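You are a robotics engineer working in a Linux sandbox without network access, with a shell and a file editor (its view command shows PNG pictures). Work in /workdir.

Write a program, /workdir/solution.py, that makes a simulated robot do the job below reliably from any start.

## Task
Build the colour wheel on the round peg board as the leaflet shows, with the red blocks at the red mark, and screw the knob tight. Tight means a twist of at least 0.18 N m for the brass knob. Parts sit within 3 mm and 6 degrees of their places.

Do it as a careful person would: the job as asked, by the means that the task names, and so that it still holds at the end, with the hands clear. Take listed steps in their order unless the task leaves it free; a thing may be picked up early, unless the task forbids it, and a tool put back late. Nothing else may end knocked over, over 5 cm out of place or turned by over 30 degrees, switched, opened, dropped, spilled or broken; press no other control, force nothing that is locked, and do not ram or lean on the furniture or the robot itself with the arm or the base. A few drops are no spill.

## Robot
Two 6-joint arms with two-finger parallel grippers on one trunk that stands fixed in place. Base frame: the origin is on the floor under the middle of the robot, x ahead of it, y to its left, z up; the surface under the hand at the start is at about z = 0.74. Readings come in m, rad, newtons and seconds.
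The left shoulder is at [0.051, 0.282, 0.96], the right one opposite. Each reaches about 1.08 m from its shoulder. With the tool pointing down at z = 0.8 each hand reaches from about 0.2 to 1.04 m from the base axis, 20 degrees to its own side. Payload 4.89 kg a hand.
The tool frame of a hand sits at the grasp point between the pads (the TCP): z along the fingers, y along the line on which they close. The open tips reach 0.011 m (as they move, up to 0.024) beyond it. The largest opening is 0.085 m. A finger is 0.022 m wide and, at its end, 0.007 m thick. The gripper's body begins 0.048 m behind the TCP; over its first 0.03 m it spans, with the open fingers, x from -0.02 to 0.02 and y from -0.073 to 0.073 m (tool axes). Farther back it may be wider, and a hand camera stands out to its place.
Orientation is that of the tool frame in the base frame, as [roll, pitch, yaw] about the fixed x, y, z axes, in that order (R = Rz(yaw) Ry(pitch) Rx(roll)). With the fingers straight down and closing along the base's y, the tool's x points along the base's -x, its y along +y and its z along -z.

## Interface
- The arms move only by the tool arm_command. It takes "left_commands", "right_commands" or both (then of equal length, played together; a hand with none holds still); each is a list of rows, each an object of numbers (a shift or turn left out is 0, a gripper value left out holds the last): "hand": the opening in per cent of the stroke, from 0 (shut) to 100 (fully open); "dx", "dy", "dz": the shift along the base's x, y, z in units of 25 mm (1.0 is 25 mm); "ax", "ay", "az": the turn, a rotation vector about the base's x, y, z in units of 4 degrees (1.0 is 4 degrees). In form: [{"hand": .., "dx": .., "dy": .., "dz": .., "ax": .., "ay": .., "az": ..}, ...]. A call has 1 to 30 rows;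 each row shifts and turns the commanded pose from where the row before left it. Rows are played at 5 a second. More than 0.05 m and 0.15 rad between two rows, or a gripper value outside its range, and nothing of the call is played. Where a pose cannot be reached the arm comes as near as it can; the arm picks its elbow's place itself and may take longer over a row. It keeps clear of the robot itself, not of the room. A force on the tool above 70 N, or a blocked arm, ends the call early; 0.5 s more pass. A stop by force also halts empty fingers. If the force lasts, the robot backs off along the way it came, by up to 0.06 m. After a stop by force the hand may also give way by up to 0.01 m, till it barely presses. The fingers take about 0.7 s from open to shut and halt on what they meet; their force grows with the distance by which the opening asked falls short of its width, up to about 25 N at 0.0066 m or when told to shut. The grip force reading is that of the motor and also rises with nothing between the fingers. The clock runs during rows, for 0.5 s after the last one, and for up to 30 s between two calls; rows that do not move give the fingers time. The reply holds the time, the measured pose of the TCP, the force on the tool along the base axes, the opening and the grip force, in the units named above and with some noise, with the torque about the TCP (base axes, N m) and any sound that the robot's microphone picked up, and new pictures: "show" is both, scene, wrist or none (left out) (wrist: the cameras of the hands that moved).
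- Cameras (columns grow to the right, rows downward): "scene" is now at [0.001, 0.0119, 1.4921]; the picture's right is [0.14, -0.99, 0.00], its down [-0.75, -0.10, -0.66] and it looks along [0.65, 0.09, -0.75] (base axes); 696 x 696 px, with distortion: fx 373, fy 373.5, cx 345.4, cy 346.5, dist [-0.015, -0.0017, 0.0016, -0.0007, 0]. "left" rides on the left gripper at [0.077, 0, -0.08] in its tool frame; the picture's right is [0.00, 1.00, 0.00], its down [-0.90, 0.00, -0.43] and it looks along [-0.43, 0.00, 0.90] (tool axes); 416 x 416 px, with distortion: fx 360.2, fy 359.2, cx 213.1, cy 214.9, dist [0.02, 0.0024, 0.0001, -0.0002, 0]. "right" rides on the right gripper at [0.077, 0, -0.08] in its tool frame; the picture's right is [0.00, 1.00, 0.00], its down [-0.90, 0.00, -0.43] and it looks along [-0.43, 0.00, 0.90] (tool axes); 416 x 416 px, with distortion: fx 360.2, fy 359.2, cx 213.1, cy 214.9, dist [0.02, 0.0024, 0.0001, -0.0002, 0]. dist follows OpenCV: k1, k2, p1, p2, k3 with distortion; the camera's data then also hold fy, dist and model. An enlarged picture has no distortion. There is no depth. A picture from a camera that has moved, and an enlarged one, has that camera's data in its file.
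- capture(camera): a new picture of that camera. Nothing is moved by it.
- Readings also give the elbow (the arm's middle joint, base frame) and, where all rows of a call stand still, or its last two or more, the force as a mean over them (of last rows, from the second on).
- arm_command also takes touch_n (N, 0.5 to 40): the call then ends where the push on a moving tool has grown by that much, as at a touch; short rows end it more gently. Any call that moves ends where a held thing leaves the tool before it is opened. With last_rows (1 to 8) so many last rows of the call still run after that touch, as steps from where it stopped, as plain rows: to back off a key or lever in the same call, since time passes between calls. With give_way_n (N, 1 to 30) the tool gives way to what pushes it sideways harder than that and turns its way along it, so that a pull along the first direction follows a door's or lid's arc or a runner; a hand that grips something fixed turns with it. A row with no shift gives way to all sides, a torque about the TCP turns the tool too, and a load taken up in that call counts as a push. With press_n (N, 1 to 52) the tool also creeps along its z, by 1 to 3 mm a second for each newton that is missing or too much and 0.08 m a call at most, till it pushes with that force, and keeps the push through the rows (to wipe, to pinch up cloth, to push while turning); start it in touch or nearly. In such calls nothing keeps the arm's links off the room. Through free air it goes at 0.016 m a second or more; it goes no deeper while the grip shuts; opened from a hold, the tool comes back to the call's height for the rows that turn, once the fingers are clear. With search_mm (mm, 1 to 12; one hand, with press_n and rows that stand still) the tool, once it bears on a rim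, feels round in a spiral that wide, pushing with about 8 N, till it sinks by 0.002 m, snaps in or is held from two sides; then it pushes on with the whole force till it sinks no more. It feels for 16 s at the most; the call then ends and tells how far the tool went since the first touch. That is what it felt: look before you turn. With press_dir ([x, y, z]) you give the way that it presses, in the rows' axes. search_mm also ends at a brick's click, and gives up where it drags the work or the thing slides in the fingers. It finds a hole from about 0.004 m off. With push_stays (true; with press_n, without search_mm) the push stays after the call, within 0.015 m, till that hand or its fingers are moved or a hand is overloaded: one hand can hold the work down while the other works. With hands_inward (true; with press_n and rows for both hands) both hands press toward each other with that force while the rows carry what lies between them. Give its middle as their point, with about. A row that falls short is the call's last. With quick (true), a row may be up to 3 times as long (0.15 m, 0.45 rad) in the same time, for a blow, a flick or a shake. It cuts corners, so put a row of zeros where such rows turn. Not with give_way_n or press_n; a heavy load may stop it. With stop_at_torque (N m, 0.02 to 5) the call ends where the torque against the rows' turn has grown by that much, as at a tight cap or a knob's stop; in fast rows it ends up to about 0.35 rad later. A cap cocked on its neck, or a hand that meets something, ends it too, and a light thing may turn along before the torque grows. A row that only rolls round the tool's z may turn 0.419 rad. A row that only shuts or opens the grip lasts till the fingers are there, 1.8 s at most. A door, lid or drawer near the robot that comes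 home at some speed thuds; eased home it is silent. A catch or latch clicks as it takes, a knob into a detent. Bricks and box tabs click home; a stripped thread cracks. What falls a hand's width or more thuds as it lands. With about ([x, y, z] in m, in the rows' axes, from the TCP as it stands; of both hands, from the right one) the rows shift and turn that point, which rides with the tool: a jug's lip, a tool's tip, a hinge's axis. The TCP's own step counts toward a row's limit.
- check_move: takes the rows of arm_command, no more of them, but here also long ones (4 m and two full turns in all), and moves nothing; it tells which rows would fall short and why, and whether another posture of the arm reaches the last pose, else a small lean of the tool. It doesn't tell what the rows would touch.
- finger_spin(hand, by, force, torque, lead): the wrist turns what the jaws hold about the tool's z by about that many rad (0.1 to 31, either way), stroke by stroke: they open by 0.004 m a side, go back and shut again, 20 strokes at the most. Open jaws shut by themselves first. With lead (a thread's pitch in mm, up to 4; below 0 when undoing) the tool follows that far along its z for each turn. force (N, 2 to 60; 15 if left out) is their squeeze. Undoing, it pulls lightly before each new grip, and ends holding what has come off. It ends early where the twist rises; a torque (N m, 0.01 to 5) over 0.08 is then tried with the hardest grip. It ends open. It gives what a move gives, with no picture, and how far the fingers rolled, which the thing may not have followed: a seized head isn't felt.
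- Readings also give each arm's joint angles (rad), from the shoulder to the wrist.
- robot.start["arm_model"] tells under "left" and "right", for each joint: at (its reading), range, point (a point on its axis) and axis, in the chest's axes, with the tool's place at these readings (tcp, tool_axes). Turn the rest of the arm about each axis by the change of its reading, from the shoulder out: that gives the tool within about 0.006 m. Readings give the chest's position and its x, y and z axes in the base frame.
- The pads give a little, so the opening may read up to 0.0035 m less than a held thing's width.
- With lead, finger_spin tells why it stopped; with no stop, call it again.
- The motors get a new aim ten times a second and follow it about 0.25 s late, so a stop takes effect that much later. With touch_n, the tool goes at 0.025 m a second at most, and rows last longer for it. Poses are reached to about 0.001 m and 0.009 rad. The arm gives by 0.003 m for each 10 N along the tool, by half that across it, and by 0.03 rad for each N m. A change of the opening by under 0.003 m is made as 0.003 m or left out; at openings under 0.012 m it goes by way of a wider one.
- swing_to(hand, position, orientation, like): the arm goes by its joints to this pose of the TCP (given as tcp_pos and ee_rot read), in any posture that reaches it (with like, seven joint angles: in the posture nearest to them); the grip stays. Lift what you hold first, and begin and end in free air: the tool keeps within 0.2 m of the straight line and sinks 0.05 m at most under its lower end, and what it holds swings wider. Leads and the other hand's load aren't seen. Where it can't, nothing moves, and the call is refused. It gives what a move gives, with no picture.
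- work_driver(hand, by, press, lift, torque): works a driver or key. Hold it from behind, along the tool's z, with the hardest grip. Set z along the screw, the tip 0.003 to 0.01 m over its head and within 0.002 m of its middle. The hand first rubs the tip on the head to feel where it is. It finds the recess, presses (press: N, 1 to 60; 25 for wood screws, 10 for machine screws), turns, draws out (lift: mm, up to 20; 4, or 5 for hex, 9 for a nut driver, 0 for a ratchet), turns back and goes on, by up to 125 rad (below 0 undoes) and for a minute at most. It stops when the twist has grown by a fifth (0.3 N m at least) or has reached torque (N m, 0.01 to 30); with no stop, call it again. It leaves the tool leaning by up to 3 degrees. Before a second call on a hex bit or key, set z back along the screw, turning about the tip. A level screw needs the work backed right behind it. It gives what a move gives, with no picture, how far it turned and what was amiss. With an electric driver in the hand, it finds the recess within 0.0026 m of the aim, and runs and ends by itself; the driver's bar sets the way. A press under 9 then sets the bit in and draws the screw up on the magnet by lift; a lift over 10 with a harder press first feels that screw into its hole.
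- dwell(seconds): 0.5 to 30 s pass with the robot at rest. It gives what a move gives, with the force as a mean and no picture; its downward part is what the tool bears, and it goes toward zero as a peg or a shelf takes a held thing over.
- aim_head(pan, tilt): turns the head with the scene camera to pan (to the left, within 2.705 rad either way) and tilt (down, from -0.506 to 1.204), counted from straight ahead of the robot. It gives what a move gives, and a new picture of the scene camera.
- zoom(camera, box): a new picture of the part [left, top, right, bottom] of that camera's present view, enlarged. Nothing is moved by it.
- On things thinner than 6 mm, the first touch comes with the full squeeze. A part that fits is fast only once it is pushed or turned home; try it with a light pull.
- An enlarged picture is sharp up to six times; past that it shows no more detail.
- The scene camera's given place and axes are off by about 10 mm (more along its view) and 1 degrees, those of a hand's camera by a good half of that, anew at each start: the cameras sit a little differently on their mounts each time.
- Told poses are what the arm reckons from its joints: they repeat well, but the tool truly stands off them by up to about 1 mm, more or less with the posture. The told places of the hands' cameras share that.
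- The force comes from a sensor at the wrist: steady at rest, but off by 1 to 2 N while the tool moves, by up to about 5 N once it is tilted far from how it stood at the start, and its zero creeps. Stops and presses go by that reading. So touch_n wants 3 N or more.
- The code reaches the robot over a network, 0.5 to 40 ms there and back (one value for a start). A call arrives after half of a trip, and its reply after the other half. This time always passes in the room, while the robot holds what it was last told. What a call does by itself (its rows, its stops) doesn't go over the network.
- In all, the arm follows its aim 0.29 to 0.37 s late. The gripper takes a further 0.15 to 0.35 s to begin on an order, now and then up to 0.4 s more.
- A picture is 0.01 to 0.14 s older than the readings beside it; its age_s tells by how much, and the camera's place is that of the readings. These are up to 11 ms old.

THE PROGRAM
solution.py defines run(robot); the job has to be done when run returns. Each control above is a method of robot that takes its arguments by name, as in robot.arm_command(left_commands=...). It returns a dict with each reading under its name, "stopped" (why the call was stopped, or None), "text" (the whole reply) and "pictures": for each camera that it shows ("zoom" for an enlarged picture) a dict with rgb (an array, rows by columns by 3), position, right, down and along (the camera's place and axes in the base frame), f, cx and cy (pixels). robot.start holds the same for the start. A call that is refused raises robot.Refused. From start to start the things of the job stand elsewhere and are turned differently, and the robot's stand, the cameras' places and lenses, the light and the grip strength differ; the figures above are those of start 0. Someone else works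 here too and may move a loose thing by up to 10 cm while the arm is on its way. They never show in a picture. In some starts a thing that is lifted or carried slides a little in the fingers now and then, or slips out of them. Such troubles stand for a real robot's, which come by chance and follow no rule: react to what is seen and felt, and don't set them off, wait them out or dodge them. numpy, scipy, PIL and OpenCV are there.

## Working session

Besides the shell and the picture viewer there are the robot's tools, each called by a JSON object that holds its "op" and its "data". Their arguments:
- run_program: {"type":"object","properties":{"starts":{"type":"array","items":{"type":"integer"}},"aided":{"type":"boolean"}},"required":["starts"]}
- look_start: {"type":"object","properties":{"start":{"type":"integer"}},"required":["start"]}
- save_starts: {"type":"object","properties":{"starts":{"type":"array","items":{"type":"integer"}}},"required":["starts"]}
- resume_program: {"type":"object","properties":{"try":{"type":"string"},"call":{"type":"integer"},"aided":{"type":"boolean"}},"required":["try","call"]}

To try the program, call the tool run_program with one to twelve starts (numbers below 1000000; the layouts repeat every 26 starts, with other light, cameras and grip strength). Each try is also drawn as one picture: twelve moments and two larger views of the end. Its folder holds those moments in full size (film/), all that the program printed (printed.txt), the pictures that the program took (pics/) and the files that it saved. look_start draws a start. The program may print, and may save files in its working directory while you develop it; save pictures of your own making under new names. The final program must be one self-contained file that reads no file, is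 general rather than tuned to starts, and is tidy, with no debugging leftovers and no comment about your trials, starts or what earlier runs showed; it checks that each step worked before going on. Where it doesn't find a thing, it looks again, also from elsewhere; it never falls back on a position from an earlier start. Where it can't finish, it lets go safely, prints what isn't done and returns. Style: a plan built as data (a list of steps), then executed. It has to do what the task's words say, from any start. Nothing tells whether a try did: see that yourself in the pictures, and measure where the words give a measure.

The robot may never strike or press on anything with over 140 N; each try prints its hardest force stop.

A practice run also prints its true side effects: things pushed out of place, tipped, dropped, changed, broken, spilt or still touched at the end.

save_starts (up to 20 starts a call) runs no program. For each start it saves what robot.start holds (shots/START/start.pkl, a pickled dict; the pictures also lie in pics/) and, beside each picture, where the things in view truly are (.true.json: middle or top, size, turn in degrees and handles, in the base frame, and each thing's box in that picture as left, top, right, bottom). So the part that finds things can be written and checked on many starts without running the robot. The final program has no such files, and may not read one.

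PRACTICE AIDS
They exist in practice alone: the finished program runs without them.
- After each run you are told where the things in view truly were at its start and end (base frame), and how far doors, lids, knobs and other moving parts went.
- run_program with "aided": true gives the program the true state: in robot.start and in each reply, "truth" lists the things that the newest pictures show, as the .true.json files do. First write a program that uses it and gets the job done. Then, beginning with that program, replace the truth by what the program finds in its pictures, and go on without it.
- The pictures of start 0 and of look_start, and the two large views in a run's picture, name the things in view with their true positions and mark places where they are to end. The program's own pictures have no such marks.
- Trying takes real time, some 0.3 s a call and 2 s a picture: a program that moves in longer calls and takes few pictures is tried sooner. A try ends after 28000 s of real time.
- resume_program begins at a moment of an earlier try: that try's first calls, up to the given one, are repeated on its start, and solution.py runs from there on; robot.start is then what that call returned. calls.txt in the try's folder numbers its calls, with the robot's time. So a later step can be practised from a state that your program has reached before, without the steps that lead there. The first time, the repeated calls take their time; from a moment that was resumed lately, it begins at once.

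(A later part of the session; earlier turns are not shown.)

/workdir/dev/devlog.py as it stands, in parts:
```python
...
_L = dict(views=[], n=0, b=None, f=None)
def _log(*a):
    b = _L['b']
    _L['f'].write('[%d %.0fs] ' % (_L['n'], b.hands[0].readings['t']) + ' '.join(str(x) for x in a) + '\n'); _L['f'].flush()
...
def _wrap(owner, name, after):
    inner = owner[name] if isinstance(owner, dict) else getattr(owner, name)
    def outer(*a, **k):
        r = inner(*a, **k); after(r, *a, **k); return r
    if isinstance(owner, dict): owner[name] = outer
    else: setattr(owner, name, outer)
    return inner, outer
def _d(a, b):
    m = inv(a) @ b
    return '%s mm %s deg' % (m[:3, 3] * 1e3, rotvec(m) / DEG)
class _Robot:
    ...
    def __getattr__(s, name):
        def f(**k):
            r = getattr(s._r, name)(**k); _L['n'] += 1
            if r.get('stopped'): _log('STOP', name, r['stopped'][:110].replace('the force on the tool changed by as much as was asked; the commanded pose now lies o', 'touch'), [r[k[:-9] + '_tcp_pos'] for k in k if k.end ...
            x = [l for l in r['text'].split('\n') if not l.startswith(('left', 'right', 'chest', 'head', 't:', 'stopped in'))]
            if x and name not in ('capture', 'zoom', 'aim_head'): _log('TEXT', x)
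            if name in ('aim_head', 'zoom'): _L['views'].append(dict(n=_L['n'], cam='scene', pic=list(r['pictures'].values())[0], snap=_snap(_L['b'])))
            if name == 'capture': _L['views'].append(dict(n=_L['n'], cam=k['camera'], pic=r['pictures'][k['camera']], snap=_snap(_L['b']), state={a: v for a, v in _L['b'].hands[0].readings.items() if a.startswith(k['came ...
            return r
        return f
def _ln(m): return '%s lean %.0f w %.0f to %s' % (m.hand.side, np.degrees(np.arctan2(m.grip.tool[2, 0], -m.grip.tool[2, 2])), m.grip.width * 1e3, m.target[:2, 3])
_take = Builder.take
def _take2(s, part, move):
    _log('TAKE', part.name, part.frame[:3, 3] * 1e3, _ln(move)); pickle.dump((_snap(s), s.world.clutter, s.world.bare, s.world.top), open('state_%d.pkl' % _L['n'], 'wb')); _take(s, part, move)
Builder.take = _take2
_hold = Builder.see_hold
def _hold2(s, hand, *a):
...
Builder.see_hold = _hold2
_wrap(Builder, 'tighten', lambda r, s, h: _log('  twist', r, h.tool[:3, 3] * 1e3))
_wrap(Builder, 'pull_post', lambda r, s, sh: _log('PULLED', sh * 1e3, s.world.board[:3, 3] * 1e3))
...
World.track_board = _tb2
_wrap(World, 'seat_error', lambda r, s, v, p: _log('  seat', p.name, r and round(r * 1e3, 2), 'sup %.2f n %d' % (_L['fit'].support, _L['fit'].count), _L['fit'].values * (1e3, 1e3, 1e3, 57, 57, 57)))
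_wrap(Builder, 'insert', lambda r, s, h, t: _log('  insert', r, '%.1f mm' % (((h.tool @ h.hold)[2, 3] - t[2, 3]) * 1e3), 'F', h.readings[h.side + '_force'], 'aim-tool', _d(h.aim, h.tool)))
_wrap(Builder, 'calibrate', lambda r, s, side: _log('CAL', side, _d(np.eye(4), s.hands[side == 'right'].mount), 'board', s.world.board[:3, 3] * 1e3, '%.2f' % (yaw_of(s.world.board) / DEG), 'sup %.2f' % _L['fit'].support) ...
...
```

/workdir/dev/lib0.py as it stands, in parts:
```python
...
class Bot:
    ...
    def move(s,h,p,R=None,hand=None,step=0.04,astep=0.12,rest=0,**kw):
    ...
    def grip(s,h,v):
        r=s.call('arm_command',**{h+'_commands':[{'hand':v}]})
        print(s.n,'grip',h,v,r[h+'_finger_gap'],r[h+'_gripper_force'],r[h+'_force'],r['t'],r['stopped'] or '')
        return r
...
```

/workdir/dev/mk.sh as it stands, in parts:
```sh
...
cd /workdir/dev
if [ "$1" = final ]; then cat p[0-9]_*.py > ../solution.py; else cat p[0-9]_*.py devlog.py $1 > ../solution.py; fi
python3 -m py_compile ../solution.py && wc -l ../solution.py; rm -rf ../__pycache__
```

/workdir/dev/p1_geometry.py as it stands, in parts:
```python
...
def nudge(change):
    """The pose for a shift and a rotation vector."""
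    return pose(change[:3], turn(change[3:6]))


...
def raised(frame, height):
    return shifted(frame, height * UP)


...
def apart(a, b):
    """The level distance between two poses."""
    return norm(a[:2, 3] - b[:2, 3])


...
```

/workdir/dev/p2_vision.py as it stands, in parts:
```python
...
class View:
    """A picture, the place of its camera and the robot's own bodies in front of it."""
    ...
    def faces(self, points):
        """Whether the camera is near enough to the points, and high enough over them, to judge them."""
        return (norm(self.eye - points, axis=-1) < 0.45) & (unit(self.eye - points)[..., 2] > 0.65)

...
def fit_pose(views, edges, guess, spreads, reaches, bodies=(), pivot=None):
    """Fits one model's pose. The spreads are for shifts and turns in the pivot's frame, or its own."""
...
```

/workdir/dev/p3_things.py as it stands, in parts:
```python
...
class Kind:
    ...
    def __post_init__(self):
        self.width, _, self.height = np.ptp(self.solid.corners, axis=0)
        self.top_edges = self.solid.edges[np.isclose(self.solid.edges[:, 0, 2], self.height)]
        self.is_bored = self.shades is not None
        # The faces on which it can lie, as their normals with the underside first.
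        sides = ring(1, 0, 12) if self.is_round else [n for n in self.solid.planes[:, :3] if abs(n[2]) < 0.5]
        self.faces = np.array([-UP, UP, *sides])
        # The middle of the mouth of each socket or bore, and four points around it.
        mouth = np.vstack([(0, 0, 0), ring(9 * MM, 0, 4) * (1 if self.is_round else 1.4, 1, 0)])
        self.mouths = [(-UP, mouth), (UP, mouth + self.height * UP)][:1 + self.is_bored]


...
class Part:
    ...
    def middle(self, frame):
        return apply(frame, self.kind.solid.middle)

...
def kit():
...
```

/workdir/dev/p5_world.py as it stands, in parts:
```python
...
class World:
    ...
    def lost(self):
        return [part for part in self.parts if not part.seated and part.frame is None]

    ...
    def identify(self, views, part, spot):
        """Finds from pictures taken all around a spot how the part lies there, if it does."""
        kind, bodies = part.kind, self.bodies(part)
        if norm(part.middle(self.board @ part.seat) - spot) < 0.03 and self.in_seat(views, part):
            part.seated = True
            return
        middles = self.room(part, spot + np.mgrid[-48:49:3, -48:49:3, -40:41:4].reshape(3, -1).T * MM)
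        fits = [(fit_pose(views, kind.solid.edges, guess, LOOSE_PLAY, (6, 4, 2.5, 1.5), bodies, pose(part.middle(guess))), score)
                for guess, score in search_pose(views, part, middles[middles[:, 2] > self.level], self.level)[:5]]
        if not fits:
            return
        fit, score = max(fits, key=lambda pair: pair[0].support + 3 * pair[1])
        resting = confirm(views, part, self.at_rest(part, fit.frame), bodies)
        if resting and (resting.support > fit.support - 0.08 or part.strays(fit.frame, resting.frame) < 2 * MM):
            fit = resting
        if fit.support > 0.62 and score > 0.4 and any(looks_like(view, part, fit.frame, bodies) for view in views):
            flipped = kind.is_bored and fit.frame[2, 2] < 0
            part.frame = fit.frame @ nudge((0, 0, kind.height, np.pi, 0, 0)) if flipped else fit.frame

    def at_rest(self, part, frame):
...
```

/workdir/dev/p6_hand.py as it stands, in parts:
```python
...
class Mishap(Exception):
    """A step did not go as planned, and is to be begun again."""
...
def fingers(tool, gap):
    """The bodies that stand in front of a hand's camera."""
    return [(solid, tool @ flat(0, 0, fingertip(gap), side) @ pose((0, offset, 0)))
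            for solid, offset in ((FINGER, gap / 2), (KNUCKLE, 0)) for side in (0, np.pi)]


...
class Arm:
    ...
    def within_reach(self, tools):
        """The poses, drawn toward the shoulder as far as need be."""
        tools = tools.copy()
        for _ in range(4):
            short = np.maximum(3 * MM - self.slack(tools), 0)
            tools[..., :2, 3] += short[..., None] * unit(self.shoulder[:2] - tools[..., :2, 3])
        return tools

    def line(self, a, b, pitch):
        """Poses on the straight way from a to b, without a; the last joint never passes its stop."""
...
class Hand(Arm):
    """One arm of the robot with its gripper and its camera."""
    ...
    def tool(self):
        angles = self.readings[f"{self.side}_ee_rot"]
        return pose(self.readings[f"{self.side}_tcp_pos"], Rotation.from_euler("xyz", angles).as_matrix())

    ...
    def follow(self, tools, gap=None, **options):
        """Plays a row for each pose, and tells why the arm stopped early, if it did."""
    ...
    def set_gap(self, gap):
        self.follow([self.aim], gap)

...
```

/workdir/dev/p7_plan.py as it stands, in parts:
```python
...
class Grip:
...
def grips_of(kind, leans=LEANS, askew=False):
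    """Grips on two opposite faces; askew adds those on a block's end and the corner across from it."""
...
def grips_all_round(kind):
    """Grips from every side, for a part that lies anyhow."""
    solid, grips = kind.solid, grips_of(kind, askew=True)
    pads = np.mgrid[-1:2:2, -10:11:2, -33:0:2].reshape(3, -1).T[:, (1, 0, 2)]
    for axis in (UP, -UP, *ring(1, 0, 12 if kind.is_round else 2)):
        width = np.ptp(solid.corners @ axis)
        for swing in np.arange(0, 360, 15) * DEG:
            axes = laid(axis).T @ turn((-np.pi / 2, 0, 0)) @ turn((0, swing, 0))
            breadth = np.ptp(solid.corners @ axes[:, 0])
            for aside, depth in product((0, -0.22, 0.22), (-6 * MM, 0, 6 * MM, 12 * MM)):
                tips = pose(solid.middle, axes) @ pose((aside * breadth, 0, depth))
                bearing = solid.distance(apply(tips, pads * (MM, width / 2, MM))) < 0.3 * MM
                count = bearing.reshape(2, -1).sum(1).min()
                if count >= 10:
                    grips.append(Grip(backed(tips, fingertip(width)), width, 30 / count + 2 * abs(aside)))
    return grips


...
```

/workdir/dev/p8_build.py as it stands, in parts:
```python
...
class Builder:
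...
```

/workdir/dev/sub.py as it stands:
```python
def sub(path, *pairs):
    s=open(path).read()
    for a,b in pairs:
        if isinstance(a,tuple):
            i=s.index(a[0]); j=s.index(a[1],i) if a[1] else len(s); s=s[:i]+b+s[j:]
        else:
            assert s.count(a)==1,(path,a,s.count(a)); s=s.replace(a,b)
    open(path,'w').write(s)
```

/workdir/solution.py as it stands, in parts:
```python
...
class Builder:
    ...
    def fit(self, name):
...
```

```bash
cd /workdir/dev; python3 - <<'E'
from sub import sub
sub('p3_things.py',("        self.is_bored = self.shades is not None\n","        self.is_bored = self.shades is not None\n        self.flip = nudge((0, 0, self.height, np.pi, 0, 0))\n"))
sub('p5_world.py',('''            flipped = kind.is_bored and fit.frame[2, 2] < 0
            part.frame = fit.frame @ nudge((0, 0, kind.height, np.pi, 0, 0)) if flipped else fit.frame
''','''            part.frame = fit.frame @ kind.flip if kind.is_bored and fit.frame[2, 2] < 0 else fit.frame
'''))
sub('p7_plan.py',("    solid, grips = kind.solid, grips_of(kind, askew=True)\n","    solid, upright = kind.solid, grips_of(kind, askew=True)\n    grips = upright + [Grip(kind.flip @ grip.tool, grip.width, grip.cost) for grip in upright]\n"))
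sub('devlog.py',
 (("_hold = Builder.see_hold","_wrap(Builder, 'tighten'"),'''_hold = Builder.carry
def _hold2(s, hand, *a):
    h = hand.hold.copy(); v = _hold(s, hand, *a); f = fit_pose([View(_L['views'][-1]['pic'], hand.mount, fingers(hand.tool, hand.gap))], hand.part.kind.solid.edges, hand.tool @ hand.hold, [1e-5] * 6, (1.5,))
    _log('  hold', bool(v), _d(h, hand.hold), 'gap', hand.gap, 'sup %.2f' % f.support); return v
Builder.carry = _hold2
def _face(p, f):
    n = p.kind.faces[(p.kind.faces @ f[2, :3]).argmin()]
    return ('up' if n[2] < -.9 else 'over' if n[2] > .9 else 'side' if p.kind.is_round else 'long' if n[0] > .9 else 'short' if n[0] < -.9 else 'end') + '%+.0f' % np.degrees(np.arccos(min(1, -n @ f[2, :3])))
_wrap(World, 'glimpse', lambda r, s, v, p, o: r is not None and _log('  glimpse', p.name, r * 1e3))
_wrap(World, 'identify', lambda r, s, v, p, o: _log('FOUND' if p not in s.lost() else '  nothing', p.name, len(v), p.seated or p.frame is not None and (p.middle(p.frame) * 1e3, _face(p, p.frame))))
_wrap(Part, 'lose', lambda r, p, f: _log('  lost', p.name))
'''),
 (("_wrap(World, 'seat_error'","_wrap(Builder, 'insert'"),"""_wrap(World, 'in_seat', lambda r, s, v, p: _log('  seat', p.name, r, len(v), 'sup %.2f n %d' % (_L['fit'].support, _L['fit'].count), _L['fit'].values * (1e3, 1e3, 1e3, 57, 57, 57)))
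"""),
 (("def _ln(m)","_take = "),"""def _ln(m, f):
    d = lambda t: '%+.0f/%+.0f' % (np.degrees(np.arcsin(t[2, 0])), np.degrees(np.arcsin(t[2, 1])))
    return '%s %s>%s w %.0f to %s cost %.0f' % (m.hand.side, d(f @ m.grip.tool), d(m.target @ m.grip.tool), m.grip.width * 1e3, m.target[:2, 3], m.cost)
"""),
 ("_ln(move))","_face(part, part.frame), _ln(move, part.frame), _face(part, move.target))"),
 ("_log('TEXT', x)","_log('TEXT', str(x)[:250])"))
E
cat > x_slip.py <<'E'


_X = dict(left=None)
_glide = Hand.glide
def _glide2(s, *corners, gap=None):
    if _X['left'] is None:
        _X['rng'] = rng = np.random.default_rng(int(s.robot.start['left_tcp_pos'][0] * 1e4) + SEED)
        names = [p.name for p in kit()]
        _X['left'] = [names[i] for i in (*rng.choice(8, 2, replace=False), *rng.choice(8, 3, replace=False) + 8, *rng.choice(4, 2, replace=False) + 16)]
    rng = _X['rng']
    if s.part and s.part.name in _X['left'] and apart(s.aim, corners[-1]) > 0.08:
        _X['left'].remove(s.part.name)
        tools = [t for a, b in zip([s.aim, *corners], corners) for t in s.line(a, b, 0.035)]
        k = int(rng.integers(len(tools) // 3, len(tools) + 1)); s.follow(tools[:max(k - 1, 1)], quick=True)
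        t = s.aim
        if rng.random() < HARSH:
            t = s.within_reach(raised(t, 0.03) @ nudge((0, 0, 0, 0, np.clip(rng.choice([-1, 1]) * 0.8 + np.arcsin(t[2, 0]), -0.7, 0.9) - np.arcsin(t[2, 0]), 0)))
            s.follow(s.line(s.aim, t, 0.035), quick=True)
        s.follow([t] * 3, s.gap + 0.012); _log('INJECT', s.part.name, s.tool[:3, 3] * 1e3); s.follow([raised(t, 0.04)], quick=True); s.set_gap(0)
        raise Mishap('injected drop')
    _glide(s, *corners, gap=gap)
Hand.glide = _glide2
SEED, HARSH = 0, 0.5
E
./mk.sh x_slip.py; python3 c6.py 17
```

```text
1910 ../solution.py
17 deep yellow over: [open l w75 +34/+1>-43/+12 c25 tip15 long] [open l w18 -45/-0>-0/+60 c5 tip30 up] SEAT l w36 +15/+0>+15/+0 c1 2s
```

{"op": "run_program", "data": {"starts": [3,8]}}

```text
start 3: the program ran to its end; ended at 874 s after 595 calls; force stops 0; side effects: none; picture: runs/015_start3/film.png
truly, at the start (base frame, m): round peg board middle [0.907, 0.13, 0.79], turned -90.0 degrees; deep red block middle [0.7, 0.159, 0.749], turned 48.0 degrees; deep orange block middle [0.806, 0.316, 0.749], turned -99.0 degrees; deep yellow block middle [0.978, 0.477, 0.749], turned -107.0 degrees; deep green block middle [0.867, 0.322, 0.749], turned -85.0 degrees; deep teal block middle [0.898, 0.469, 0.749], turned -64.0 degrees; deep blue block middle [0.721, 0.369, 0.749], turned 34.0 degrees; deep purple block middle [0.791, 0.48, 0.749], turned -100.0 degrees; deep pink block middle [0.999, 0.345, 0.749], turned -5.0 degrees; pale red block middle [1.012, -0.153, 0.755], turned 97.0 degrees; pale orange block middle [0.967, -0.085, 0.755], turned -88.0 degrees; pale yellow block middle [0.661, -0.057, 0.755], turned -50.0 degrees; pale green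 block middle [0.825, -0.173, 0.755], turned -111.0 degrees; pale teal block middle [0.792, -0.074, 0.755], turned -79.0 degrees; pale blue block middle [0.725, 0.077, 0.755], turned -165.0 degrees; pale purple block middle [0.876, -0.091, 0.755], turned -107.0 degrees
truly, at the end (base frame, m): round peg board middle [0.88, 0.13, 0.79], turned -90.0 degrees; deep red block middle [0.799, 0.13, 0.769], turned 90.0 degrees; deep orange block middle [0.822, 0.073, 0.769], turned 134.0 degrees; deep yellow block middle [0.879, 0.048, 0.769], turned 179.0 degrees; deep green block middle [0.937, 0.072, 0.769], turned -135.0 degrees; deep teal block middle [0.962, 0.13, 0.769], turned -91.0 degrees; deep blue block middle [0.938, 0.188, 0.769], turned -45.0 degrees; deep purple block middle [0.88, 0.212, 0.769], turned 0.0 degrees; deep pink block middle [0.822, 0.188, 0.769], turned 45.0 degrees; pale red block middle [0.834, 0.13, 0.775], turned 90.0 degrees; pale orange block middle [0.847, 0.098, 0.775], turned 134.0 degrees; pale yellow block middle [0.879, 0.084, 0.775], turned 180.0 degrees; pale green block middle [0.912, 0.097, 0.775], turned -135.0 degrees; pale teal block middle [0.926, 0.13, 0.775], turned -91.0 degrees; pale blue block middle [0.168, 0.073, 0.062], turned -44.0 degrees; pale purple block middle [0.876, -0.091, 0.755], turned -107.0 degrees
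fit the deep yellow block: injected drop
fit the deep teal block: injected drop
fit the deep blue block: stopped in row 2 (left hand): the held thing left the tool; the commanded pose is now the measured one
fit the pale red block: injected drop
fit the pale red block: stopped in row 5 (right hand): the held thing left the tool; the commanded pose is now the measured one
fit the pale yellow block: stopped in row 9 (right hand): the held thing left the tool; the commanded pose is now the measured one
fit the pale blue block: injected drop
Stopped: no hand can get at the pale blue block. Not done: fit the pale blue block; fit the pale purple block; fit the pale pink block; fit the black hub; fit the grey disc; fit the white disc; fit the brass knob; screw the knob t
cpu 87 s, robot 874 s, 595 calls

start 8: the program ran to its end; ended at 865 s after 579 calls; force stops 0; side effects: none; picture: runs/015_start8/film.png
truly, at the start (base frame, m): round peg board middle [0.832, 0.176, 0.79], turned -89.0 degrees; deep red block middle [0.639, 0.326, 0.749], turned -171.0 degrees; deep orange block middle [0.768, 0.357, 0.749], turned 83.0 degrees; deep yellow block middle [0.953, 0.53, 0.749], turned 32.0 degrees; deep green block middle [0.843, 0.423, 0.749], turned -84.0 degrees; deep teal block middle [0.862, 0.535, 0.749], turned 108.0 degrees; deep blue block middle [0.663, 0.429, 0.749], turned -89.0 degrees; deep purple block middle [0.761, 0.456, 0.749], turned 172.0 degrees; deep pink block middle [0.95, 0.384, 0.749], turned 100.0 degrees; pale red block middle [1.035, -0.084, 0.755], turned -67.0 degrees; pale orange block middle [0.974, -0.005, 0.755], turned 178.0 degrees; pale yellow block middle [0.682, -0.098, 0.755], turned 73.0 degrees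; pale green block middle [0.77, -0.055, 0.755], turned -37.0 degrees; pale teal block middle [0.739, 0.018, 0.755], turned 172.0 degrees; pale blue block middle [0.639, 0.086, 0.755], turned -147.0 degrees; pale purple block middle [0.902, -0.031, 0.755], turned 67.0 degrees
truly, at the end (base frame, m): round peg board middle [0.832, 0.176, 0.79], turned -89.0 degrees; deep red block middle [0.75, 0.175, 0.769], turned 90.0 degrees; deep orange block middle [0.774, 0.118, 0.769], turned 136.0 degrees; deep yellow block middle [0.833, 0.094, 0.769], turned -180.0 degrees; deep green block middle [0.89, 0.119, 0.769], turned -134.0 degrees; deep teal block middle [0.914, 0.176, 0.769], turned -89.0 degrees; deep blue block middle [0.889, 0.234, 0.769], turned -45.0 degrees; deep purple block middle [0.831, 0.258, 0.769], turned 0.0 degrees; deep pink block middle [0.773, 0.233, 0.769], turned 45.0 degrees; pale red block middle [0.785, 0.175, 0.775], turned 90.0 degrees; pale orange block middle [0.799, 0.143, 0.775], turned 135.0 degrees; pale yellow block middle [0.668, -0.152, 0.756], turned -179.0 degrees; pale green block middle [0.77, -0.055, 0.755], turned -37.0 degrees; pale teal block middle [0.744, 0.022, 0.755], turned 168.0 degrees; pale blue block middle [0.639, 0.086, 0.755], turned -147.0 degrees; pale purple block middle [0.902, -0.031, 0.755], turned 67.0 degrees
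fit the deep orange block: the fingers did not get round the deep orange block
fit the deep teal block: injected drop
fit the deep blue block: injected drop
fit the pale yellow block: injected drop
Stopped: the pale yellow block cannot be brought to its seat. Not done: fit the pale yellow block; fit the pale green block; fit the pale teal block; fit the pale blue block; fit the pale purple block; fit the pale pink block; fit
cpu 83 s, robot 865 s, 579 calls
```

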